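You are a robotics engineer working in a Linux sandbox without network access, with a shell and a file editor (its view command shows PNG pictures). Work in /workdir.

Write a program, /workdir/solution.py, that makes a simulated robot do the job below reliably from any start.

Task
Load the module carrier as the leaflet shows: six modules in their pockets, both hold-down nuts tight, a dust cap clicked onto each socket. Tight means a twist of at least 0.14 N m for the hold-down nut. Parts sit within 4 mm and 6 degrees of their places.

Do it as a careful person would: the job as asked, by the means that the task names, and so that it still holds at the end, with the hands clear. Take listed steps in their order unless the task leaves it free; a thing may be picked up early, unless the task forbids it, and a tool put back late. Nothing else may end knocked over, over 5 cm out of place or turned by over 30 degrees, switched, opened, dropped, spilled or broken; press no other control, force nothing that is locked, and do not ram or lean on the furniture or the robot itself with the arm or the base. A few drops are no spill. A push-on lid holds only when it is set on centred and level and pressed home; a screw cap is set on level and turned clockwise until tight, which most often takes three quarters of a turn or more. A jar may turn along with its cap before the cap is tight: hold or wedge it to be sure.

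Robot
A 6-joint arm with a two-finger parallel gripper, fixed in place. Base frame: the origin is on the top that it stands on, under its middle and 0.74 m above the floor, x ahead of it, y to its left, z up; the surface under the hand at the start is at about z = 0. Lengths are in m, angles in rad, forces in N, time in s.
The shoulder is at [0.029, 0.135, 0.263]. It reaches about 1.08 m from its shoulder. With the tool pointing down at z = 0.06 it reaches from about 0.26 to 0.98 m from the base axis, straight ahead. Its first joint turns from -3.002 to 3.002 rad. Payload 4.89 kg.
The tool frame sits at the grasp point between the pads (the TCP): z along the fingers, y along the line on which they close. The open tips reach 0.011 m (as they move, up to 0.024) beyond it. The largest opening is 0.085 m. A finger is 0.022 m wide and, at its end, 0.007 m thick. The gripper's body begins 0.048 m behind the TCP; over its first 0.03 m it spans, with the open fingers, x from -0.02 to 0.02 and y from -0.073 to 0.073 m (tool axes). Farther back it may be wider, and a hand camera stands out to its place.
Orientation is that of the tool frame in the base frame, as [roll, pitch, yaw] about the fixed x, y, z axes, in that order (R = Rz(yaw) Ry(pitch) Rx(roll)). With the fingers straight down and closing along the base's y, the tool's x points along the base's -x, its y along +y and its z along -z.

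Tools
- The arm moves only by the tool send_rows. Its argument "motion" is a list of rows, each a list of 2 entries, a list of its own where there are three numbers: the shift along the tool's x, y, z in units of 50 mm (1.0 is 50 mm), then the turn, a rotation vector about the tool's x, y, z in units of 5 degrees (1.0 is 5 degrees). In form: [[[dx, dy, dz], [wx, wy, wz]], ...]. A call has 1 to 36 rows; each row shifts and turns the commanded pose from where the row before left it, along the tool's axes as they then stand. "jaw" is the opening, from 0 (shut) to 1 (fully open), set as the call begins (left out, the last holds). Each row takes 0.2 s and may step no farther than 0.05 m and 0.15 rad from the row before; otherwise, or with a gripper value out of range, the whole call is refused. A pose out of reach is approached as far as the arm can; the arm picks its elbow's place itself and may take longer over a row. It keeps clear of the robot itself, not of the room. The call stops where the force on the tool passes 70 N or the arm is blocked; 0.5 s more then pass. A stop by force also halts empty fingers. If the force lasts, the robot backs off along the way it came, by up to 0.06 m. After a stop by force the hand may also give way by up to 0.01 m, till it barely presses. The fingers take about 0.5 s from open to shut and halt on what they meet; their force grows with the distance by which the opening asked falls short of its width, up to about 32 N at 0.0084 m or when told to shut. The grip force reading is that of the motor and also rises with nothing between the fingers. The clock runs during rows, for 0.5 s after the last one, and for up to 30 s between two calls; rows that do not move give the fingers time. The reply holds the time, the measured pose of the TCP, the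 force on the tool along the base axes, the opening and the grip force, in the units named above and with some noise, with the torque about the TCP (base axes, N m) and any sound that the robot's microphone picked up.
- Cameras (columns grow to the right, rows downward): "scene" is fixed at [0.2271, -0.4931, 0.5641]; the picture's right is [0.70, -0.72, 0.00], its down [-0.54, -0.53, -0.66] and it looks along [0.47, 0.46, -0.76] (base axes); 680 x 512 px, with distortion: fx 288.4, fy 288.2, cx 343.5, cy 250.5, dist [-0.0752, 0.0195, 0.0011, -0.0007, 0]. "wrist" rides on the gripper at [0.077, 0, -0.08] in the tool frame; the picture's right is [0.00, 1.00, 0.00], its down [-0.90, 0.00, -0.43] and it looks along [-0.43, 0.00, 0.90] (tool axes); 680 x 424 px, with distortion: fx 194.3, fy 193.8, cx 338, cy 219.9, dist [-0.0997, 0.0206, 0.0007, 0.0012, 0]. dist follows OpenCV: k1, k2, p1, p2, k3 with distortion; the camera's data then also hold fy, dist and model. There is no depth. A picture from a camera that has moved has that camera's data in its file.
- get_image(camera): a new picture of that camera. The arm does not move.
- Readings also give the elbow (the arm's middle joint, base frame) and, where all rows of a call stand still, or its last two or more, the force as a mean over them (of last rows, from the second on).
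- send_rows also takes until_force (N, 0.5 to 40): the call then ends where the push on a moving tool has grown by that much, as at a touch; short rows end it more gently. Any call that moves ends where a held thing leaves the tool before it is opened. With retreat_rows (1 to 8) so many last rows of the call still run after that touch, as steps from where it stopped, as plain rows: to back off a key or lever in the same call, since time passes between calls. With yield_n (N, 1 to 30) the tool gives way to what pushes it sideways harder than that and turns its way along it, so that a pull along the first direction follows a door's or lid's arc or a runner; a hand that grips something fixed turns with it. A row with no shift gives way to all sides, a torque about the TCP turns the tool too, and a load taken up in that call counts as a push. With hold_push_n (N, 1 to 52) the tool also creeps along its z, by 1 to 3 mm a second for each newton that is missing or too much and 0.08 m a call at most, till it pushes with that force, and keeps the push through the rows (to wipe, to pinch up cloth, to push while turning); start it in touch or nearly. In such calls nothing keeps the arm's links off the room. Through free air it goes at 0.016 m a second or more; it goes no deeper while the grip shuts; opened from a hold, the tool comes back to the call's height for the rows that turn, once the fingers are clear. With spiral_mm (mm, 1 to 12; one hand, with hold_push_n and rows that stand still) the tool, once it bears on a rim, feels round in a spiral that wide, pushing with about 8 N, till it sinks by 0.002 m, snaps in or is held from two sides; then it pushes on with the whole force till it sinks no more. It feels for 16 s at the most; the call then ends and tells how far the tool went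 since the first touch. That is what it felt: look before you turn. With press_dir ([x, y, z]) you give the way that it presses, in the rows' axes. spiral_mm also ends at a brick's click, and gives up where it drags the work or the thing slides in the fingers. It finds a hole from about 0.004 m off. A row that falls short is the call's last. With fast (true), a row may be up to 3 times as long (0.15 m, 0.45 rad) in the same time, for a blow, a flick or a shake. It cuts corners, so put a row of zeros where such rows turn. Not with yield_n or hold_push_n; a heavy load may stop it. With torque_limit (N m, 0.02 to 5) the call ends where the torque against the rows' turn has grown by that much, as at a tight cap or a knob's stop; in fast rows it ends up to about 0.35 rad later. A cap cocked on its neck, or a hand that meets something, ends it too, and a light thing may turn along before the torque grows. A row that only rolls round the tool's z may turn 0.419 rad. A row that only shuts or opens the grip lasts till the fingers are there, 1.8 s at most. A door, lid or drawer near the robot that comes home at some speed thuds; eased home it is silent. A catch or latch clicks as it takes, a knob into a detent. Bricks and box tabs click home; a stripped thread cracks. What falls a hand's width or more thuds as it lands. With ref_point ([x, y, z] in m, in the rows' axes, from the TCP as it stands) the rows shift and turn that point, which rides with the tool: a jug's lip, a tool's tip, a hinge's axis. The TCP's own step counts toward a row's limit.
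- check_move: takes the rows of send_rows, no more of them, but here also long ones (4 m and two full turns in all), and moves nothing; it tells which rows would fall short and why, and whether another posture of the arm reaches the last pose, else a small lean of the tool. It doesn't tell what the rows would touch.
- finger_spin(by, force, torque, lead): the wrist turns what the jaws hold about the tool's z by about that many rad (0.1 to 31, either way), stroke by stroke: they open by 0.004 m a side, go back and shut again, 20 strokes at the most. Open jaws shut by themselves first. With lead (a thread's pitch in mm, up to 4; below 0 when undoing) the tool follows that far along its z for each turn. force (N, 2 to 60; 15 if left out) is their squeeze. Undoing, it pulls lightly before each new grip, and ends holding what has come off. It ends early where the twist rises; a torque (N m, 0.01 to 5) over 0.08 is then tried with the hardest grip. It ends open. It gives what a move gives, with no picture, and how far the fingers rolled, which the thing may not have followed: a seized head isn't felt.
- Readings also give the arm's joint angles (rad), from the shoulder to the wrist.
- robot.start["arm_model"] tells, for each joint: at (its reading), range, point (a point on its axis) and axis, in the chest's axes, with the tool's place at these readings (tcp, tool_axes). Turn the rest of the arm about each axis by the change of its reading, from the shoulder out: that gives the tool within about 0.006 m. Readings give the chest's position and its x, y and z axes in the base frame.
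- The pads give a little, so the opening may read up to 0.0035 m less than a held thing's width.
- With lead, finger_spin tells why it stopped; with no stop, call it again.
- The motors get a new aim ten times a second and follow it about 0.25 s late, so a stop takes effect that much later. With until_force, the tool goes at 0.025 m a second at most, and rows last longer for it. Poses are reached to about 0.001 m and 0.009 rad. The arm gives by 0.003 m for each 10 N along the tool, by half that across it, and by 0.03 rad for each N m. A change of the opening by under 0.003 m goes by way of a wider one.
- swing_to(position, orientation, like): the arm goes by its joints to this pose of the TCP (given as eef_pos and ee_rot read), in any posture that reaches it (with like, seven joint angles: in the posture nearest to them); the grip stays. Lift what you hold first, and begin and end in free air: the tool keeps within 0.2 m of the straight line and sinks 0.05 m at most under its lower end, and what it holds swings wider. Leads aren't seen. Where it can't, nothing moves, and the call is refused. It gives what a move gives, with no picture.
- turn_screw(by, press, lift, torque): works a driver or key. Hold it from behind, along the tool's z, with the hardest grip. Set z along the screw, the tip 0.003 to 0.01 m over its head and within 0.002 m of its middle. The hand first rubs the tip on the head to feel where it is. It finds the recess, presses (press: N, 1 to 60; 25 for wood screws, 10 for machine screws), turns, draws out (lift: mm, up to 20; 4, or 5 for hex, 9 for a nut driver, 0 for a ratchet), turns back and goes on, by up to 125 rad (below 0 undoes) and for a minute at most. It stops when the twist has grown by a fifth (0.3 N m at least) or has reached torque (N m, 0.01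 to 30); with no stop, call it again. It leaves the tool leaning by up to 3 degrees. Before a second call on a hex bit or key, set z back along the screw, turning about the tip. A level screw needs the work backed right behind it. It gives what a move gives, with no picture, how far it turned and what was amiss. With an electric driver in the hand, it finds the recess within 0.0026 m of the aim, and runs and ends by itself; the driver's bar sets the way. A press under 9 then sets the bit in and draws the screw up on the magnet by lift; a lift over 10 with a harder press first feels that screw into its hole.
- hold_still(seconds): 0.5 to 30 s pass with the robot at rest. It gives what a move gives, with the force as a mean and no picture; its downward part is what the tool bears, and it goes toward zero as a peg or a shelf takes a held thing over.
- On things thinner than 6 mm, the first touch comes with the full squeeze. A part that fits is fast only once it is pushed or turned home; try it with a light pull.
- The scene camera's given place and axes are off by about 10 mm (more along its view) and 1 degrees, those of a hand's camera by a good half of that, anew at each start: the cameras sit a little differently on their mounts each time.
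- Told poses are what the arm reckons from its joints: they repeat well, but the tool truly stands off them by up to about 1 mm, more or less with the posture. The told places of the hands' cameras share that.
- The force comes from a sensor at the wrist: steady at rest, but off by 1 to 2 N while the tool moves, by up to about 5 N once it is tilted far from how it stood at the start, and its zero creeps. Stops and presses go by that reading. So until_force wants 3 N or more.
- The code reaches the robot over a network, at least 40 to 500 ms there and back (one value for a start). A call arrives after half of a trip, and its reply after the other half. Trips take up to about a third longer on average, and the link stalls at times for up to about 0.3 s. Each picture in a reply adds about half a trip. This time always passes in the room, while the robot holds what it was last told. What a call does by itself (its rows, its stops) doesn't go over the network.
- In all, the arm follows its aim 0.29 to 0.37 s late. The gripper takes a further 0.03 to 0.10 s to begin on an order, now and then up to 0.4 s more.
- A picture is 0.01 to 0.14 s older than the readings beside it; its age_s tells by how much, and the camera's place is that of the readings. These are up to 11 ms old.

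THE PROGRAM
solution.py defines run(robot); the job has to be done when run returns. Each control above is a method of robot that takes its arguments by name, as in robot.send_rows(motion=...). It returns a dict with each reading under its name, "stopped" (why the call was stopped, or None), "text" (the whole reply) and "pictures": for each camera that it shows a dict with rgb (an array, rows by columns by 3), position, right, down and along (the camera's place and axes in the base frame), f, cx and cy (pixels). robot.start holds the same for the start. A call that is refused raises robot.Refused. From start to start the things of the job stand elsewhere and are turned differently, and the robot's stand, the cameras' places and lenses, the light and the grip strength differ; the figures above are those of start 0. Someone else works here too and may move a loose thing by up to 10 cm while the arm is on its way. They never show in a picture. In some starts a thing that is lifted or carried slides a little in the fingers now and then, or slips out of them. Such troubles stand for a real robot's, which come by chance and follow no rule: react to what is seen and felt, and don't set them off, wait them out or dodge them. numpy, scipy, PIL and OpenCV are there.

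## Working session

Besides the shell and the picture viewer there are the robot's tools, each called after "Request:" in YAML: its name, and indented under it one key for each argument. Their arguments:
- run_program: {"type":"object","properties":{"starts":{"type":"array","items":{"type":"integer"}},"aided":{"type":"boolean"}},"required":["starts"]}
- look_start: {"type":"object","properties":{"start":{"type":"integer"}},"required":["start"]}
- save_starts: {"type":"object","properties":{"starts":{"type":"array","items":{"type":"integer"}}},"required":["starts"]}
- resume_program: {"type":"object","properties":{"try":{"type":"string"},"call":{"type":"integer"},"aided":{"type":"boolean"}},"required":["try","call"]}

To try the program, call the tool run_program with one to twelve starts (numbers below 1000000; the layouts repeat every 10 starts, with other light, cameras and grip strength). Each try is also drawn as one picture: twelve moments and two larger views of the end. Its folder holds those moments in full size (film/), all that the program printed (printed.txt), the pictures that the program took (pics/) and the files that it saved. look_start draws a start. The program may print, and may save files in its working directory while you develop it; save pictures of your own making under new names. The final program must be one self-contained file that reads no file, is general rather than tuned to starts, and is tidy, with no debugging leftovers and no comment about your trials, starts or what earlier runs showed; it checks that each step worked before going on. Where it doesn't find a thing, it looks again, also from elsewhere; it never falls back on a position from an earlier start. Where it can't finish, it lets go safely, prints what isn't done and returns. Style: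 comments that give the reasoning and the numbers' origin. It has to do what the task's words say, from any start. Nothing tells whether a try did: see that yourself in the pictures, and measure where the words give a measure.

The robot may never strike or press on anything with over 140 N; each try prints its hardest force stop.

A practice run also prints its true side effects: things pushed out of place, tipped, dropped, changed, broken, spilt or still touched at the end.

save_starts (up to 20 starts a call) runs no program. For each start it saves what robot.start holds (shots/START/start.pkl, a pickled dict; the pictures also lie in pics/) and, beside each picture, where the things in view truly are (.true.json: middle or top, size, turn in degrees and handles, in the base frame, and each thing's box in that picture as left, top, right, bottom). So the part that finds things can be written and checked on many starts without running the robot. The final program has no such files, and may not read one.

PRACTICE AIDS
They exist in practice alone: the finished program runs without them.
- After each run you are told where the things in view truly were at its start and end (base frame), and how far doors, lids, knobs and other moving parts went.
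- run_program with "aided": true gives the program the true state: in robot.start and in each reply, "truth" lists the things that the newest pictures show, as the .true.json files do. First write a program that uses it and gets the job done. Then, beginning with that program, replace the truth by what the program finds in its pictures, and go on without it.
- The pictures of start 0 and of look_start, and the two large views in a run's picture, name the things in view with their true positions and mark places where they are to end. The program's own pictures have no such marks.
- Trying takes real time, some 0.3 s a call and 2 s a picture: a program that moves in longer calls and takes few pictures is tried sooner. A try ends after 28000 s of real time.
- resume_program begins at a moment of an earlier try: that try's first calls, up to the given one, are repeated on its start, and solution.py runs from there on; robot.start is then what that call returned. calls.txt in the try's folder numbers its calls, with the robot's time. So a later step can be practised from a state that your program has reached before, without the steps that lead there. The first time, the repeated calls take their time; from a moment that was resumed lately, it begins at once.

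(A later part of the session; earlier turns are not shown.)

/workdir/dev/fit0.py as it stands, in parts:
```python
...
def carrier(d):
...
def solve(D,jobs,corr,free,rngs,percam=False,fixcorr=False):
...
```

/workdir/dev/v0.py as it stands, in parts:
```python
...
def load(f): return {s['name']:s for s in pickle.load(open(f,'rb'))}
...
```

View /tmp/a.png

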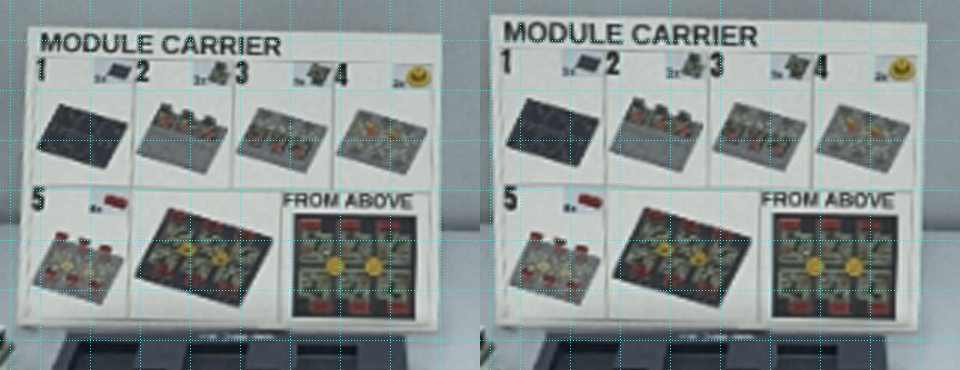

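```bash
mkdir -p /workdir/src; cd /workdir/src; cat > p1_geometry.py <<'EOF'
"""Load the module carrier: six modules, two hold-down nuts, six dust caps.

The hand camera is first calibrated on the carrier. Each part is then found
in a survey, measured close up by fitting its edges, gripped, measured again
in the fingers next to its place, put in by touch, and checked. Parts that
lie too near or too far for an upright hand are first brought within reach.

Lengths are in m and angles in rad; a pose is a 4 x 4 matrix. Sizes of parts
are written in mm and were measured by multi-view fits in hand pictures.
"""
import itertools

import cv2
import numpy as np
from scipy.optimize import least_squares
from scipy.spatial.transform import Rotation

MM = 1e-3
DEG = np.pi / 180
EX, EY, EZ = np.eye(3)


class Trouble(Exception):
    """A step did not work; the caller looks again and retries or gives up."""


# ---------------------------------------------------------------- geometry

def frame(rot=np.eye(3), pos=(0, 0, 0)):
    pose = np.eye(4)
    pose[:3, :3], pose[:3, 3] = rot, pos
    return pose


def shift(x, y, z):
    return frame(pos=(x, y, z))


def turn(rotvec):
    return frame(Rotation.from_rotvec(rotvec).as_matrix())


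def flat(x, y, yaw, z=0.0):
    return shift(x, y, z) @ turn(EZ * yaw)


def inv(pose):
    return frame(pose[:3, :3].T, -pose[:3, :3].T @ pose[:3, 3])


def apply(pose, points):
    return np.asarray(points) @ pose[:3, :3].T + pose[:3, 3]


def nudge(six):
    """The pose of a shift (first three) and a rotation vector (last three)."""
    return shift(*six[:3]) @ turn(six[3:])


def offset(a, b):
    """Shift and rotation vector that lead from pose a to b, in a's axes."""
    step = inv(a) @ b
    return np.r_[step[:3, 3], Rotation.from_matrix(step[:3, :3]).as_rotvec()]


def unit(v):
    return v / np.maximum(np.linalg.norm(v, axis=-1, keepdims=True), 1e-12)


def wrap(angle):
    return (angle + np.pi) % (2 * np.pi) - np.pi


def yaw_of(pose):
    return np.arctan2(pose[1, 0] - pose[0, 1], pose[0, 0] + pose[1, 1])


def tilt_of(pose):
    return np.arccos(np.clip(pose[2, 2], -1, 1))


def level(pose, z=0.0):
    return flat(pose[0, 3], pose[1, 3], yaw_of(pose), z)


def apart(a, b):
    """Distance of two poses as seen from above."""
    return np.linalg.norm(a[:2, 3] - b[:2, 3])


class Solid:
    """A box from corner lo to hi (mm), or the upright cylinder inside it."""

    def __init__(self, lo, hi, round_=False, pose=np.eye(4)):
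        self.lo, self.hi, self.round = lo, hi, round_
        self.pose = pose
        self.middle = (np.array(lo) + hi) * MM / 2
        self.half = np.abs(np.array(hi) - lo) * MM / 2

    def at(self, pose):
        return Solid(self.lo, self.hi, self.round, pose @ self.pose)

    def local(self, points):
        return (points - self.pose[:3, 3]) @ self.pose[:3, :3] - self.middle

    def distance(self, points):
        """Distance of points from the surface, below zero inside."""
        p = self.local(points)
        d = np.abs(p) - self.half
        if self.round:
            rim = np.hypot(p[..., 0], p[..., 1]) - self.half[0]
            d = np.stack([rim, d[..., 2]], -1)
        return np.linalg.norm(np.maximum(d, 0), axis=-1) + np.minimum(d.max(-1), 0)

    def crossed(self, eye, points, grow=0.0, upto=1.0):
        """Which sight lines pass through it within upto times their length."""
        start = self.local(eye)
        way = self.local(points) - start
        way = np.where(np.abs(way) < 1e-9, 1e-9, way)
        half = self.half + grow
        a, b = (-half - start) / way, (half - start) / way
        enter, leave = np.minimum(a, b).max(-1), np.maximum(a, b).min(-1)
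        if self.round:
            square = (way[..., :2] ** 2).sum(-1)
            nearest = -(way[..., :2] * start[..., :2]).sum(-1) / square
            miss = (start[..., :2] ** 2).sum(-1) - half[0] ** 2
            chord = np.sqrt(np.maximum(nearest ** 2 - miss / square, 0))
            enter = np.maximum(enter, nearest - chord)
            leave = np.minimum(leave, nearest + chord)
        return (enter < leave) & (enter < upto) & (leave > 0)


def cylinder(radius, z0, z1, x=0, y=0):
    return Solid((x - radius, y - radius, z0), (x + radius, y + radius, z1), True)


def placed(solids, pose):
    return [solid.at(pose) for solid in solids]


def hidden(solids, eye, points, grow=0.0, upto=1.0):
    out = np.zeros(np.broadcast(eye, points).shape[:-1], bool)
    for solid in solids:
        out |= solid.crossed(eye, points, grow, upto)
    return out


EOF
cat > p2_models.py <<'EOF'
# ------------------------------------------------------------------ models

# Mixes of red, green and blue in which the different edges stand out.
GREY = np.array([1, 1, 1]) / 3
RED = np.array([1.0, 0, 0])
REDNESS = np.array([1, -0.5, -0.5])
YELLOWNESS = np.array([0.5, 0.5, -1])
GREENNESS = np.array([-1.0, 1, 0])


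def rectangle(x, y, width, height):
    w, h = width / 2, height / 2
    return [(x - w, y - h), (x + w, y - h), (x + w, y + h), (x - w, y + h)]


def along_outline(corners, z, pitch):
    """Points along an anticlockwise outline and their outward normals."""
    points, normals = [], []
    for a, b in zip(np.array(corners, float), np.roll(corners, -1, 0)):
        length = np.linalg.norm(b - a)
        trim = min(0.1 * length + 1, 5)  # blur rounds the corners
        count = max(2, round(length / pitch))
        for s in np.linspace(trim, length - trim, count):
            points.append([*(a + (b - a) * s / length), z])
            normals.append([b[1] - a[1], a[0] - b[0], 0])
    return np.array(points) * MM, unit(np.array(normals))


def along_circle(x, y, radius, z, count):
    angle = np.arange(count) * 2 * np.pi / count
    normals = np.c_[np.cos(angle), np.sin(angle), 0 * angle]
    return (normals * radius + (x, y, z)) * MM, normals


def mark(ring, mix, wall=0):
    """An edge on a level face, with more of mix inside the ring than outside.

    With wall = 1 it counts only where the wall under it faces the camera,
    with -1 only where that wall is turned away.
    """
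    points, out = ring
    n = len(points)
    return dict(point=points, face=np.tile(EZ, (n, 1)), side=out,
                mix=np.tile(mix, (n, 1)), wall=np.full(n, wall), mark=np.ones(n, bool))


def rim(ring, face=EZ):
    """An edge of the body, between the given face and the ring's wall."""
    edges = mark(ring, GREY)
    return dict(edges, face=np.tile(face, (len(ring[0]), 1)), mark=~edges["mark"])


def box_rims(lo, hi, pitch):
    corners = [(lo[0], lo[1]), (hi[0], lo[1]), (hi[0], hi[1]), (lo[0], hi[1])]
    rims = [rim(along_outline(corners, hi[2], pitch)),
            rim(along_outline(corners, lo[2], pitch), -EZ)]
    heights = np.linspace(lo[2], hi[2], 5)[1:-1]
    for (x, y), (face, side) in zip(corners, [(-EX, -EY), (EX, -EY), (EX, EY), (-EX, EY)]):
        points = np.array([(x, y, z) for z in heights]) * MM
        rims.append(rim((points, np.tile(side, (3, 1))), face))
    return rims


class Model:
    """A thing's solids and edge samples; colour sets it off from the table."""

    def __init__(self, name, solids, edges, colour):
        self.name, self.solids, self.colour = name, solids, colour
        for key in edges[0]:
            setattr(self, key, np.concatenate([group[key] for group in edges]))
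        self.hull = self.point[~self.mark]
        self.radius = np.hypot(self.hull[:, 0], self.hull[:, 1]).max()


def pattern(step, half_width, half_height, patches):
    """Rough looks for searching: grid points (m) and their colours.

    Each patch is (x, y, width, height, z, rgb); later ones cover earlier ones.
    """
    points, colours = [], []
    for x in np.arange(-half_width, half_width + 1, step):
        for y in np.arange(-half_height, half_height + 1, step):
            over = [p for p in patches if abs(x - p[0]) <= p[2] / 2 and abs(y - p[1]) <= p[3] / 2]
            if over:
                points.append((x, y, over[-1][4]))
                colours.append(np.ones(3) * over[-1][5])
    return np.array(points) * MM, np.array(colours)


# The carrier is the same after a half turn. Its pockets leave a module 2.3 mm
# of play all round; the sockets point outward, as the leaflet shows.
CARRIER_TOP, POCKET_FLOOR, STUD_TOP = 22 * MM, 6 * MM, 39 * MM
POCKETS = [turn(EZ * half) @ shift(x * MM, 64 * MM, POCKET_FLOOR)
           for half in (0, np.pi) for x in (-103, 0, 103)]
STUDS = [shift(x * MM, 0, CARRIER_TOP) for x in (-51.5, 51.5)]
POCKET_OUTLINE = [(-45.3, -58.3), (45.3, -58.3), (45.3, 20.3),
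                  (13.2, 20.3), (13.2, 58.3), (-45.3, 58.3)]
CARRIER = Model(
    "carrier",
    [Solid((-162, -136, 0), (162, 136, 22)),
     cylinder(3, 22, 39, -51.5), cylinder(3, 22, 39, 51.5)],
    [rim(along_outline(rectangle(0, 0, 324, 272), 22, 9)),
     rim(along_outline(rectangle(0, 0, 324, 272), 0, 12), -EZ)]
    + [mark(along_outline(apply(pocket, np.c_[POCKET_OUTLINE, np.zeros(6)] * MM)[:, :2] / MM,
                          22, 16), -GREY) for pocket in POCKETS],
    -GREY)
CARRIER_LOOKS = pattern(25, 175, 150, [(0, 0, 360, 310, 10, 1.0), (0, 0, 324, 272, 22, 0.35)])

# A module: an L-shaped board with a coil, a green dot, two chips, a label and
# the tall socket with its pale rim. The components reach up to 16 mm.
SOCKET = shift(-16 * MM, 43.4 * MM, 30 * MM)  # the middle of the socket's top
BOARD_OUTLINE = [(-42.7, -55.7), (42.7, -55.7), (42.7, 17.5),
                 (10.3, 17.5), (10.3, 55.7), (-42.7, 55.7)]
MODULE = Model(
    "module",
    [Solid((-42.7, -55.7, 0), (42.7, 17.5, 11)), Solid((-42.7, 17, 0), (10.3, 55.7, 11)),
     Solid((-39, 35.4, 11), (7, 51.4, 30))],
    [rim(along_outline(BOARD_OUTLINE, 11, 8)), rim(along_outline(BOARD_OUTLINE, 0, 16), -EZ),
     mark(along_circle(-25.8, -26.4, 7.3, 15.6, 18), RED),
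     mark(along_circle(25.9, 1.6, 4.7, 16.3, 14), GREENNESS),
     mark(along_outline(rectangle(-12, 11.5, 22.2, 16.2), 14.5, 4), -GREY, -1),
     mark(along_outline(rectangle(-16, 43.4, 41.6, 11.7), 30.2, 3), -GREY),
     mark(along_outline(rectangle(-16, 43.4, 46.3, 16.3), 30.2, 3), GREY, 1)],
    YELLOWNESS)
BOARD_GREEN = (0.66, 0.71, 0.58)
MODULE_LOOKS = pattern(5, 50, 60, [
    (0, 0, 110, 130, 12, 0.9), (0, -19, 86, 74, 12, BOARD_GREEN),
    (-16, 37, 54, 38, 12, BOARD_GREEN), (-26, -26, 20, 20, 12, 0.3),
    (-26, -26, 12, 12, 12, (0.75, 0.42, 0.22)), (26, 2, 10, 10, 12, (0.5, 0.85, 0.68)),
    (-12, 11.5, 22, 16, 12, 0.28), (0, -22, 9, 9, 12, 0.3), (27, -36, 18, 22, 12, 0.95),
    (-16, 43, 46, 16, 28, 0.25)])

# A cap: a box with a rib on top. Clicked home, it overlaps the socket by 8 mm.
CAP_BODY, CAP_RIB = ((-25.8, -10.8, 0.4), (25.8, 10.8, 11)), ((-14, -2.6, 11), (14, 2.6, 20.8))
CAP_SEAT = SOCKET @ shift(0, 0, -8 * MM)
CAP = Model("cap", [Solid(*CAP_BODY), Solid(*CAP_RIB)],
            box_rims(*CAP_BODY, 2.5) + [rim(along_outline(rectangle(0, 0, 28, 5.2), 20.8, 4))],
            REDNESS)

# A nut: a wide flange and a knurled hub with an M6 hole (1 mm pitch).
NUT = Model(
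    "nut", [cylinder(23.8, 0.4, 4.2), cylinder(13.5, 4.2, 22.3)],
    [rim(along_circle(0, 0, 23.8, 4.2, 48)), rim(along_circle(0, 0, 23.8, 0.4, 48), -EZ),
     rim(along_circle(0, 0, 13.5, 22.3, 32)), mark(along_circle(0, 0, 3.2, 22.3, 12), -RED)],
    YELLOWNESS)

# The leaflet: an A3 sheet that leans back by 27 degrees on a prop; its frame
# is in the middle of its lower edge. The patches are its title and drawings.
SHEET = turn(EX * 63 * DEG)
LEAFLET_SOLIDS = [Solid((-210, 0, -6), (210, 297, 0), pose=SHEET),
                  Solid((-210, 55, 0), (210, 195, 110)), Solid((-210, 110, 0), (210, 170, 210))]
SHEET_LOOKS = pattern(14, 203, 140, [
    (x, y - 148, w, h, 0, shade) for x, y, w, h, shade in [
        (0, 148, 420, 297, 1.0), (-69, 283, 242, 18, 0.6), (-148, 191, 76, 50, 0.25),
        (-48, 190, 76, 50, 0.55), (52, 188, 76, 50, 0.5), (151, 186, 76, 50, 0.6),
        (-152, 53, 76, 50, 0.6), (-27, 72, 112, 74, 0.3), (125, 63, 122, 104, 0.3)]])
LEAFLET_LOOKS = apply(SHEET @ shift(0, 148 * MM, 0), SHEET_LOOKS[0]), SHEET_LOOKS[1]

# The robot's own stand: plate, the column under it, and the pole at its corner.
STAND = [Solid((-120, -220, 70), (150, 132, 100)), cylinder(100, 0, 70, 15, 0),
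         cylinder(45, 100, 120, -85, -175), cylinder(28, 100, 1200, -85, -175)]

# The hand camera's nominal pose in the tool frame, as the task tells it.
MOUNT = frame(np.array([(0, 1, 0), (-0.9026, 0, -0.4305), (-0.4305, 0, 0.9026)]).T,
              (0.0769, 0, -0.0801))


def tip_reach(opening):
    """How far the tips stand beyond the TCP: they swing on 57 mm links,
    from 11 mm when fully open to 24 mm when shut."""
    return np.sqrt(0.057 ** 2 - (opening / 2 - 0.0062) ** 2) - 0.0327


def hand_solids(opening):
    """Pads, finger backs, links and palm in the tool frame: what hides things."""
    w, tip = opening / 2 / MM, tip_reach(opening) / MM
    solids = [Solid((-30, -75, -140), (22, 75, -48))]
    for s in (1, -1):
        solids += [Solid((-11, s * w, tip - 38), (11, s * (w + 7.5), tip - 1)),
                   Solid((-8, s * (w + 7), tip - 38), (8, s * (w + 15), tip - 7)),
                   Solid((-20, s * (w + 2), -50), (17, s * (w + 35), tip - 39))]
    return solids


EOF
cat > p3_vision.py <<'EOF'
# ------------------------------------------------------------------ vision

class View:
    """One picture with its camera; mount_error corrects the told pose."""

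    def __init__(self, picture, opening=None, mount_error=np.zeros(6)):
        axes = np.array([picture[k] for k in ("right", "down", "along")]).T
        self.told = frame(Rotation.from_matrix(axes).as_matrix(), picture["position"])
        self.focal = np.array([picture["f"], picture.get("fy", picture["f"])])
        self.centre = np.array([picture["cx"], picture["cy"]])
        self.dist = np.array(picture.get("dist", np.zeros(5)))
        self.tool = self.told @ inv(MOUNT)
        self.screens = STAND + ([] if opening is None else placed(hand_solids(opening), self.tool))
        self.correct(mount_error)
        # Most of any picture is grey table, wall or floor. Scaling that to a
        # neutral 150 takes out the camera's brightness and colour cast.
        rgb = picture["rgb"].astype(np.float32)
        sample = rgb[::4, ::4].reshape(-1, 3)
        shade = sample.mean(1)
        white = np.median(sample[shade > 0.6 * np.percentile(shade, 90)], 0)
        self.rgb = cv2.GaussianBlur(rgb * (150 / white), (0, 0), 0.6)

    def correct(self, mount_error):
        self.pose = self.told @ nudge(mount_error)
        self.eye = self.pose[:3, 3]

    def project(self, points):
        """Pixels of points; far off the picture for those beside or behind it."""
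        p = (points - self.eye) @ self.pose[:3, :3]
        depth = np.maximum(p[..., 2], 1e-6)
        x, y = np.clip(p[..., 0] / depth, -4, 4), np.clip(p[..., 1] / depth, -4, 4)
        k1, k2, p1, p2, k3 = self.dist
        r2 = x * x + y * y
        gain = 1 + r2 * (k1 + r2 * (k2 + r2 * k3))
        bent = np.stack([x * gain + 2 * p1 * x * y + p2 * (r2 + 2 * x * x),
                         y * gain + 2 * p2 * x * y + p1 * (r2 + 2 * y * y)], -1)
        return np.where((p[..., 2:] > 0.01) & (r2 < 8)[..., None],
                        bent * self.focal + self.centre, -1e3)

    def shows(self, points, screens=(), grow=1 * MM):
        pixels = self.project(points)
        inside = ((pixels > 4) & (pixels < np.array(self.rgb.shape[1::-1]) - 5)).all(-1)
        return inside & ~hidden(self.screens + list(screens), self.eye, points, grow)

    def colours(self, pixels):
        pixels = pixels.astype(np.float32)
        return cv2.remap(self.rgb, pixels[..., 0], pixels[..., 1], cv2.INTER_LINEAR)

    def from_above(self, corner, shape, step, z, screens=()):
        """The level plane at height z as a map (x by y), and where it is seen."""
        cells = np.stack(np.indices(shape), -1) * step + corner
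        points = np.dstack([cells, np.full(shape, z)])
        return self.colours(self.project(points)), self.shows(points, screens, 3 * MM)


def find_edges(view, model, pose, reach, screens=()):
    """Look for the model's edges within reach pixels of where pose puts them.

    Gives the samples that should show, the pixel found for each, the edge's
    normal in the picture, and a weight that is zero where none was found.
    """
    eye = apply(inv(pose), view.eye)
    sight = unit(eye - model.point)
    front, wall = (sight * model.face).sum(1), (sight * model.side).sum(1)
    beyond = model.point + (model.face + model.side) * 0.4 * MM
    outline = ~model.mark & (front * wall < 0) & ~hidden(model.solids, eye, beyond, upto=9)
    # Light comes from above, so at a crease the upper face is the brighter.
    upper = (model.face - model.side) @ pose[2, :3]
    crease = ~model.mark & (front > 0.2) & (wall > 0.2) & (np.abs(upper) > 0.5)
    marked = model.mark & (front > 0.15) & np.select(
        [model.wall > 0, model.wall < 0], [wall > 0.15, wall < 0], True)
    inward = np.where(outline[:, None], -model.face - model.side, -model.side)
    inward = np.where((crease & (upper < 0))[:, None], -model.face, inward)
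    mix = np.where(outline[:, None], model.colour, model.mix)
    points = apply(pose, model.point)
    use = np.flatnonzero((outline | crease | marked) & view.shows(points, screens)
                         & ~hidden(model.solids, eye, model.point, -0.4 * MM))
    if not len(use):
        return use, np.zeros((0, 2)), np.zeros((0, 2)), np.zeros(0)

    pixels = view.project(points[use])

    def in_picture(direction):
        return view.project(points[use] + direction[use] @ pose[:3, :3].T * 1e-4) - pixels

    tangent = unit(in_picture(np.cross(model.face, model.side)))
    normal = tangent[:, ::-1] * (1, -1)
    normal *= np.sign((normal * in_picture(inward)).sum(1))[:, None]
    steps = np.arange(-reach - 1, reach + 1.01, 0.25)
    line = pixels[:, None] + normal[:, None] * steps[:, None]
    strip = sum(view.colours(line + tangent[:, None] * k) for k in (-1.2, 0, 1.2)) / 3
    profile = np.einsum("nkc,nc->nk", strip, mix[use])
    slope, steps = profile[:, 4:] - profile[:, :-4], steps[2:-2]
    best = np.argmax(slope * np.exp(-0.5 * (steps / (1.2 * reach)) ** 2), 1)
    best = np.clip(best, 2, len(steps) - 3)
    before, peak, after = (slope[np.arange(len(use)), best + k] for k in (-2, 0, 2))
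    fine = 0.25 * (before - after) / np.minimum(before - 2 * peak + after, -1e-6)
    found = pixels + normal * (steps[best] + np.clip(fine, -0.5, 0.5))[:, None]
    # Grain gives slopes of about one grey level a pixel.
    clear = (peak > 2) & (peak > 0.97 * np.maximum(before, after))
    return use, found, normal, clear * np.minimum(peak / 8, 1)


# How far a pose may be from its guess: shifts and turns in the thing's axes.
LYING = np.array([20 * MM, 20 * MM, 0.05 * MM, 0.001, 0.001, 0.3])
FREE = np.array([8 * MM, 8 * MM, 8 * MM, 0.2, 0.2, 0.2])


def fit(view, model, guess, spread=LYING, reaches=(8, 5, 3, 2, 2), screens=()):
    """Refine a pose on the edges. Also gives the share of them that agree."""
    pose = guess
    for reach in reaches:
        use, found, normal, weight = find_edges(view, model, pose, reach, screens)
        if (weight > 0).sum() < 12:
            return guess, 0.0
        local = model.point[use]
        for _ in range(4):
            points = apply(pose, local)
            pixels = view.project(points)
            miss = ((found - pixels) * normal).sum(1)
            slope = np.stack([((view.project(points + axis * 1e-5) - pixels) * normal).sum(1)
                              for axis in pose[:3, :3].T], 1) / 1e-5
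            jacobian = np.c_[slope, np.cross(local, slope)]
            trust = weight / (1 + (miss / (reach / 4)) ** 2) / 0.7 ** 2
            matrix = jacobian.T @ (jacobian * trust[:, None]) + np.diag(spread ** -2)
            pull = jacobian.T @ (miss * trust) - offset(guess, pose) / spread ** 2
            pose = pose @ nudge(np.linalg.solve(matrix, pull))
    return pose, float(((np.abs(miss) < 0.8) & (weight > 0)).sum() / max(len(use), 30))


def calibrate(views, carrier, screens):
    """The hand camera's mount error and the carrier's pose, from views of the
    carrier with the hand turned and shifted."""
    def unpack(x):
        for view in views:
            view.correct(x[:6])
        return carrier @ flat(*x[6:])

    # The task gives the mount's error as about 6 mm and half a degree.
    spread = np.array([6 * MM] * 3 + [0.01] * 3 + [0.03, 0.03, 0.2])
    x = np.zeros(9)
    for reach in (14, 12, 10, 7, 5, 3, 2, 2):
        pose = unpack(x)
        edges = [find_edges(view, CARRIER, pose, reach, screens) for view in views]

        def misses(x):
            points = apply(unpack(x), CARRIER.point)
            return np.concatenate([((found - view.project(points[use])) * normal).sum(1) * weight
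                                   for view, (use, found, normal, weight) in zip(views, edges)]
                                  + [x / spread * reach / 4])

        x = least_squares(misses, x, loss="cauchy", f_scale=reach / 5, x_scale=spread,
                          max_nfev=10).x
    return x[:6], unpack(x)


def features(rgb):
    """Shade and two hues, with the faint hues weighted up to match."""
    return rgb @ np.array([GREY, -2 * GREENNESS, 2 * YELLOWNESS], np.float32).T


def correlate(view, looks, spots, yaws, step, screens=(), blur=0.6):
    """How well the looks match at each spot (x, y) and yaw: their normalised
    correlation, lessened where only a part of the thing would show."""
    points, colours = looks
    margin = np.hypot(points[:, 0], points[:, 1]).max() + 2 * step
    corner = spots.min(0) - margin
    shape = tuple(np.ceil((spots.max(0) + margin - corner) / step).astype(int))
    heights, layer = np.unique(points[:, 2].round(4), return_inverse=True)
    maps = []
    for z in heights:
        rgb, seen = view.from_above(corner, shape, step, z, screens)
        smooth = cv2.GaussianBlur(features(np.minimum(rgb, 190)), (0, 0), blur)
        maps.append(np.dstack([smooth, (smooth ** 2).sum(-1), np.ones(shape)]) * seen[..., None])
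    maps = np.array(maps, np.float32).reshape(-1, 5)
    wanted = features(colours)
    sums = np.c_[wanted, (wanted ** 2).sum(1), np.ones(len(points))].astype(np.float32).T
    base = np.round((spots - corner) / step).astype(int) @ (shape[1], 1)
    scores = np.zeros((len(spots), len(yaws)))
    for k, yaw in enumerate(yaws):
        cells = np.round(apply(flat(0, 0, yaw), points)[:, :2] / step).astype(int)
        index = cells @ (shape[1], 1) + layer * shape[0] * shape[1]
        s = sums @ maps.take(base[:, None] + index, 0)  # sums of products, looks by map
        count = np.maximum(s[:, 4, 4], 1)
        mean_map, mean_looks = s[:, 4, :3] / count[:, None], s[:, :3, 4] / count[:, None]
        both = np.trace(s[:, :3, :3], axis1=1, axis2=2) / count - (mean_map * mean_looks).sum(1)
        # The small floors keep plain areas from matching by their grain.
        var_map = s[:, 4, 3] / count - (mean_map ** 2).sum(1) + 100
        var_looks = s[:, 3, 4] / count - (mean_looks ** 2).sum(1) + 0.005
        scores[:, k] = both / np.sqrt(var_map * var_looks) * np.sqrt(count / len(points))
    return scores


def grid(centre, half, step):
    n = round(half / step)
    return np.array(list(itertools.product(range(-n, n + 1), repeat=2))) * step + centre


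def best_match(views, looks, spots, yaws, step, screens=()):
    """The pose at which the looks match best over all views, and its score."""
    scores = sum(np.maximum(correlate(view, looks, spots, yaws, step, screens), 0) ** 3
                 for view in views)
    i, k = np.unravel_index(scores.argmax(), scores.shape)
    return flat(*spots[i], yaws[k]), scores[i, k] ** (1 / 3)


def find_large(views, looks, screens=()):
    """Search all that the arm can reach for the carrier or the leaflet."""
    spots = grid((0.3, 0), 1.0, 0.02)
    spots = spots[np.abs(np.linalg.norm(spots, axis=1) - 0.6) < 0.4]
    pose, _ = best_match(views, looks, spots, np.arange(48) * 7.5 * DEG, 0.02, screens)
    yaws = yaw_of(pose) + np.arange(-6, 7) * 1.5 * DEG
    return best_match(views, looks, grid(pose[:2, 3], 0.035, 0.005), yaws, 0.005, screens)


def find_modules(view, centre, half, screens=()):
    """Modules that lie face up within half of centre, best first: (pose, score)."""
    step = 4 * MM
    n = round(half / step)
    corner = np.array(centre) - n * step
    rgb, seen = view.from_above(corner, (2 * n + 1, 2 * n + 1), step, 12 * MM, screens)
    # Only spots with fine detail all round them are worth a closer test.
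    shade = rgb @ GREY.astype(np.float32)
    detail = np.abs(shade - cv2.GaussianBlur(shade, (0, 0), 2.5)) > 0.04 * shade + 1
    busy = cv2.blur((detail & seen).astype(np.float32), (15, 15)) > 0.3
    spots = np.argwhere(busy[::2, ::2]) * 2 * step + corner
    if not len(spots):
        return []
    yaws = np.arange(36) * 10 * DEG
    scores = correlate(view, MODULE_LOOKS, spots, yaws, step, screens, 1.0)
    found = []
    while scores.max() > 0.35 and len(found) < 12:
        i, k = np.unravel_index(scores.argmax(), scores.shape)
        scores[np.linalg.norm(spots - spots[i], axis=1) < 0.05] = 0
        found.append(best_match([view], MODULE_LOOKS, grid(spots[i], 8 * MM, 2 * MM),
                                yaws[k] + np.arange(-4, 5) * 2.5 * DEG, 2 * MM, screens))
    return sorted((f for f in found if f[1] > 0.5), key=lambda f: -f[1])


def coloured(rgb, model):
    """Where a picture has the strong red of a cap or the yellow of a nut."""
    r, g, b = np.moveaxis(rgb, -1, 0)
    if model is CAP:
        return (r - g > 0.27 * r + 6) & (g - b < 0.15 * r + 2)
    return (g - b > 0.28 * r + 6) & (g > 0.7 * r) & (g < 1.05 * r)


def find_coloured(view, model, centre, half, screens=()):
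    """Caps or nuts within half of centre, as (pose, score), by colour and size."""
    step = 2 * MM
    n = round(half / step)
    corner = np.array(centre) - n * step
    rgb, seen = view.from_above(corner, (2 * n + 1, 2 * n + 1), step, 9 * MM, screens)
    count, labels = cv2.connectedComponents((coloured(rgb, model) & seen).astype(np.uint8))
    footprint = 4 * model.solids[0].half[0] * model.solids[0].half[1]
    found = []
    for label in np.flatnonzero(np.bincount(labels.ravel()) * step ** 2 > 0.4 * footprint)[1:]:
        cells = np.argwhere(labels == label) * step + corner
        sizes, axes = np.linalg.eigh(np.cov(cells.T))
        if sizes[1] < 0.035 ** 2:
            pose = flat(*cells.mean(0), np.arctan2(axes[1, 1], axes[0, 1]))
            found.append((pose, min(1.0, len(cells) * step ** 2 / footprint)))
    return found


EOF
cat > ../dev/mk.sh <<'EOF'
#!/bin/bash
cd /workdir/src; cat p[0-9]*.py > /workdir/solution.py; cp /workdir/solution.py /workdir/dev/sol.py
EOF
chmod +x ../dev/mk.sh; ../dev/mk.sh; cd ../dev; cat > t3.py <<'EOF'
import os; os.environ['OMP_NUM_THREADS']='1'
from sol import *
import pickle, json, time, sys
np.set_printoptions(precision=3,suppress=True,linewidth=200)
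for i in map(int,sys.argv[1:]):
    s=pickle.load(open(f'../shots/{i}/start.pkl','rb'))
    T=[a for j in (i,i%10,i%10+10) for c in ('scene','wrist') for a in json.load(open(f'../shots/{j}/pics/000_{c}.true.json'))['things']]
    def err(name,pose,per):
        c=[a for a in T if name in a['name'] and (name=='carrier' or 'carrier' not in a['name'])]
        if not c: return f'({pose[0,3]:.2f},{pose[1,3]:.2f},{yaw_of(pose)/DEG:.0f})'
        a=min(c,key=lambda a:np.linalg.norm(pose[:2,3]-a['centre'][:2]))
        return '%d/%d'%(np.linalg.norm(pose[:2,3]-a['centre'][:2])*1e3,abs((yaw_of(pose)/DEG-a['yaw']+per/2)%per-per/2))
    V=[View(s['pictures']['scene']),View(s['pictures']['wrist'],s['opening'])]
    t=time.time(); L,sl=find_large(V,LEAFLET_LOOKS); t1=time.time()-t
    scr=placed(LEAFLET_SOLIDS,L)
    C,sc=find_large(V,CARRIER_LOOKS,scr); 
    print(i,'leaf',err('leaflet',L@shift(0,.0965,0),360),'%.2f'%sl,'car',err('carrier',C,180),'%.2f'%sc,'t %.1f'%t1)
    for v in V:
        t=time.time()
        m=find_modules(v,(0.45,-0.1),0.85,scr); t1=time.time()-t
        print('    M',' '.join(err('module',p,360)+':%.2f'%s for p,s in m),'| C',' '.join(err('cap',p,180) for p,s in find_coloured(v,CAP,(0.45,-0.1),0.85,scr)),'| N',' '.join(err('nut',p,1) for p,s in find_coloured(v,NUT,(0.45,-0.1),0.85,scr)),'t %.1f %.1f'%(t1,time.time()-t))
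EOF
python3 t3.py 0 1 2 3 4 5 6 7 8 9 > /tmp/o1 & python3 t3.py 10 11 12 13 14 15 16 17 18 19 | grep leaf; wait; cat /tmp/o1
```

```text
10 leaf 26/0 0.62 car 27/1 0.88 t 4.3
11 leaf (0.75,0.14,-45) 0.68 car 16/0 0.94 t 4.1
12 leaf (0.76,0.04,-44) 0.70 car 23/0 0.90 t 4.2
13 leaf 8/0 0.62 car 1/1 0.84 t 4.0
14 leaf 1/2 0.78 car 5/0 1.00 t 3.8
15 leaf 3/1 0.71 car 3/0 1.04 t 4.0
16 leaf (0.91,0.02,-138) 0.61 car 23/0 0.74 t 4.2
17 leaf (0.58,-0.30,-89) 0.68 car 10/2 0.89 t 4.3
18 leaf 37/2 0.56 car 13/0 0.92 t 4.3
19 leaf 5/0 0.68 car 13/1 0.68 t 4.3
0 leaf 23/0 0.70 car 15/1 0.88 t 4.1
    M 15/2:0.62 13/2:0.54 27/0:0.53 | C 14/1 14/0 14/0 16/0 14/7 14/2 | N 14/0 15/0 t 1.5 2.9
    M 3/1:0.65 5/0:0.58 | C 4/3 4/4 | N 6/0 t 1.1 3.4
1 leaf (0.76,0.13,-47) 0.65 car 2/1 0.89 t 4.0
    M 7/1:0.52 5/3:0.51 3/3:0.51 11/1:0.50 | C 7/2 8/9 8/14 9/20 6/11 9/24 | N 10/0 9/0 t 1.9 3.3
    M 11/5:0.56 9/6:0.54 9/1:0.50 | C 5/0 7/3 10/4 10/5 13/6 | N 8/0 10/0 t 1.3 4.0
2 leaf (0.75,0.09,-42) 0.45 car 12/1 0.90 t 4.4
    M 18/4:0.57 29/1:0.52 | C 14/2 17/1 16/2 18/2 19/1 23/9 | N 11/0 21/0 t 1.8 3.2
    M 12/3:0.50 | C 2/0 5/0 4/1 7/1 | N 2/0 t 1.1 3.4
3 leaf 12/0 0.47 car 7/1 1.06 t 4.1
    M 10/2:0.58 17/3:0.55 8/5:0.54 8/2:0.53 | C 13/1 3/1 15/1 8/1 9/2 15/0 | N 10/0 10/0 t 1.7 3.1
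    M 8/2:0.64 6/5:0.55 18/1:0.51 | C 16/1 6/0 19/1 9/0 9/1 14/3 | N 12/0 t 1.4 3.7
4 leaf 8/0 0.74 car 2/1 0.92 t 3.9
    M 8/2:0.66 19/5:0.56 11/3:0.54 51/4:0.52 | C 35/5 41/8 36/4 42/6 37/11 42/5 | N 31/0 43/0 t 1.8 3.2
    M 3/0:0.61 | C 8/1 9/2 7/1 7/1 | N 6/0 6/0 t 1.0 3.5
5 leaf 12/1 0.69 car 10/0 0.98 t 3.9
    M 16/1:0.72 23/2:0.63 20/1:0.63 19/1:0.56 | C 12/1 15/0 13/1 14/1 14/1 17/1 | N 14/0 13/0 t 1.3 2.7
    M 9/9:0.51 | C 11/1 8/0 11/0 11/0 20/4 | N 18/0 17/0 t 1.3 3.7
6 leaf (0.87,0.05,-135) 0.71 car 12/0 0.89 t 4.2
    M 11/2:0.66 12/2:0.59 16/1:0.56 6/2:0.55 15/4:0.55 23/3:0.53 | C 11/2 13/0 6/0 9/1 12/1 5/1 | N 18/0 15/0 t 1.9 3.4
    M 11/1:0.59 4/0:0.55 | C 7/1 7/1 4/0 5/0 7/0 3/0 | N 9/0 8/0 t 1.2 3.9
7 leaf (0.61,-0.30,-89) 0.65 car 7/0 0.95 t 4.2
    M 17/0:0.62 22/2:0.51 13/0:0.51 23/9:0.51 | C 12/3 10/0 11/0 12/0 12/0 15/1 | N 12/0 13/0 t 1.7 3.2
    M 2/0:0.64 3/2:0.61 | C 2/0 2/0 2/0 2/2 2/0 | N 1/0 3/0 t 1.4 4.0
8 leaf 6/1 0.65 car 8/0 1.01 t 4.3
    M 25/0:0.61 13/2:0.61 28/1:0.58 31/9:0.54 11/0:0.54 40/0:0.53 | C 10/2 19/1 9/1 12/3 8/2 13/0 | N 5/0 12/0 t 2.0 3.5
    M 13/1:0.67 11/0:0.59 14/1:0.59 24/0:0.54 12/5:0.52 | C 11/1 11/2 11/0 10/0 11/2 11/1 | N 13/0 t 1.4 4.0
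9 leaf 8/0 0.61 car 10/3 0.74 t 4.5
    M 3/0:0.68 2/9:0.56 19/1:0.50 | C 5/1 6/0 3/1 4/0 4/1 3/2 | N 5/0 3/0 t 1.6 3.1
    M 11/3:0.59 34/0:0.51 | C 8/0 | N  t 1.4 3.9
```

```bash
cd /workdir; ls; ls src dev runs; cat src/p1_geometry.py
```

```text
dev
pics
runs
shots
solution.py
src
start0
dev:
e1.py
e2.py
e3.py
e4.py
e5.py
fit0.py
fit1.py
mk.sh
sol.py
t1.py
t2.py
t3.py
v0.py
xlib.py

runs:
002_start0
003_start10
004_start10
005_start10
006_start10

src:
p1_geometry.py
p2_models.py
p3_vision.py
"""Load the module carrier: six modules, two hold-down nuts, six dust caps.

The hand camera is first calibrated on the carrier. Each part is then found
in a survey, measured close up by fitting its edges, gripped, measured again
in the fingers next to its place, put in by touch, and checked. Parts that
lie too near or too far for an upright hand are first brought within reach.

Lengths are in m and angles in rad; a pose is a 4 x 4 matrix. Sizes of parts
are written in mm and were measured by multi-view fits in hand pictures.
"""
import itertools

import cv2
import numpy as np
from scipy.optimize import least_squares
from scipy.spatial.transform import Rotation

MM = 1e-3
DEG = np.pi / 180
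EX, EY, EZ = np.eye(3)


class Trouble(Exception):
    """A step did not work; the caller looks again and retries or gives up."""


# ---------------------------------------------------------------- geometry

def frame(rot=np.eye(3), pos=(0, 0, 0)):
    pose = np.eye(4)
    pose[:3, :3], pose[:3, 3] = rot, pos
    return pose


def shift(x, y, z):
    return frame(pos=(x, y, z))


def turn(rotvec):
    return frame(Rotation.from_rotvec(rotvec).as_matrix())


def flat(x, y, yaw, z=0.0):
    return shift(x, y, z) @ turn(EZ * yaw)


def inv(pose):
    return frame(pose[:3, :3].T, -pose[:3, :3].T @ pose[:3, 3])


def apply(pose, points):
    return np.asarray(points) @ pose[:3, :3].T + pose[:3, 3]


def nudge(six):
    """The pose of a shift (first three) and a rotation vector (last three)."""
    return shift(*six[:3]) @ turn(six[3:])


def offset(a, b):
    """Shift and rotation vector that lead from pose a to b, in a's axes."""
    step = inv(a) @ b
    return np.r_[step[:3, 3], Rotation.from_matrix(step[:3, :3]).as_rotvec()]


def unit(v):
    return v / np.maximum(np.linalg.norm(v, axis=-1, keepdims=True), 1e-12)


def wrap(angle):
    return (angle + np.pi) % (2 * np.pi) - np.pi


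def yaw_of(pose):
    return np.arctan2(pose[1, 0] - pose[0, 1], pose[0, 0] + pose[1, 1])


def tilt_of(pose):
    return np.arccos(np.clip(pose[2, 2], -1, 1))


def level(pose, z=0.0):
    return flat(pose[0, 3], pose[1, 3], yaw_of(pose), z)


def apart(a, b):
    """Distance of two poses as seen from above."""
    return np.linalg.norm(a[:2, 3] - b[:2, 3])


class Solid:
    """A box from corner lo to hi (mm), or the upright cylinder inside it."""

    def __init__(self, lo, hi, round_=False, pose=np.eye(4)):
        self.lo, self.hi, self.round = lo, hi, round_
        self.pose = pose
        self.middle = (np.array(lo) + hi) * MM / 2
        self.half = np.abs(np.array(hi) - lo) * MM / 2

    def at(self, pose):
        return Solid(self.lo, self.hi, self.round, pose @ self.pose)

    def local(self, points):
        return (points - self.pose[:3, 3]) @ self.pose[:3, :3] - self.middle

    def distance(self, points):
        """Distance of points from the surface, below zero inside."""
        p = self.local(points)
        d = np.abs(p) - self.half
        if self.round:
            rim = np.hypot(p[..., 0], p[..., 1]) - self.half[0]
            d = np.stack([rim, d[..., 2]], -1)
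        return np.linalg.norm(np.maximum(d, 0), axis=-1) + np.minimum(d.max(-1), 0)

    def crossed(self, eye, points, grow=0.0, upto=1.0):
        """Which sight lines pass through it within upto times their length."""
        start = self.local(eye)
        way = self.local(points) - start
        way = np.where(np.abs(way) < 1e-9, 1e-9, way)
        half = self.half + grow
        a, b = (-half - start) / way, (half - start) / way
        enter, leave = np.minimum(a, b).max(-1), np.maximum(a, b).min(-1)
        if self.round:
            square = (way[..., :2] ** 2).sum(-1)
            nearest = -(way[..., :2] * start[..., :2]).sum(-1) / square
            miss = (start[..., :2] ** 2).sum(-1) - half[0] ** 2
            chord = np.sqrt(np.maximum(nearest ** 2 - miss / square, 0))
            enter = np.maximum(enter, nearest - chord)
            leave = np.minimum(leave, nearest + chord)
        return (enter < leave) & (enter < upto) & (leave > 0)


def cylinder(radius, z0, z1, x=0, y=0):
    return Solid((x - radius, y - radius, z0), (x + radius, y + radius, z1), True)


def placed(solids, pose):
    return [solid.at(pose) for solid in solids]


def hidden(solids, eye, points, grow=0.0, upto=1.0):
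    out = np.zeros(np.broadcast(eye, points).shape[:-1], bool)
    for solid in solids:
        out |= solid.crossed(eye, points, grow, upto)
    return out
```

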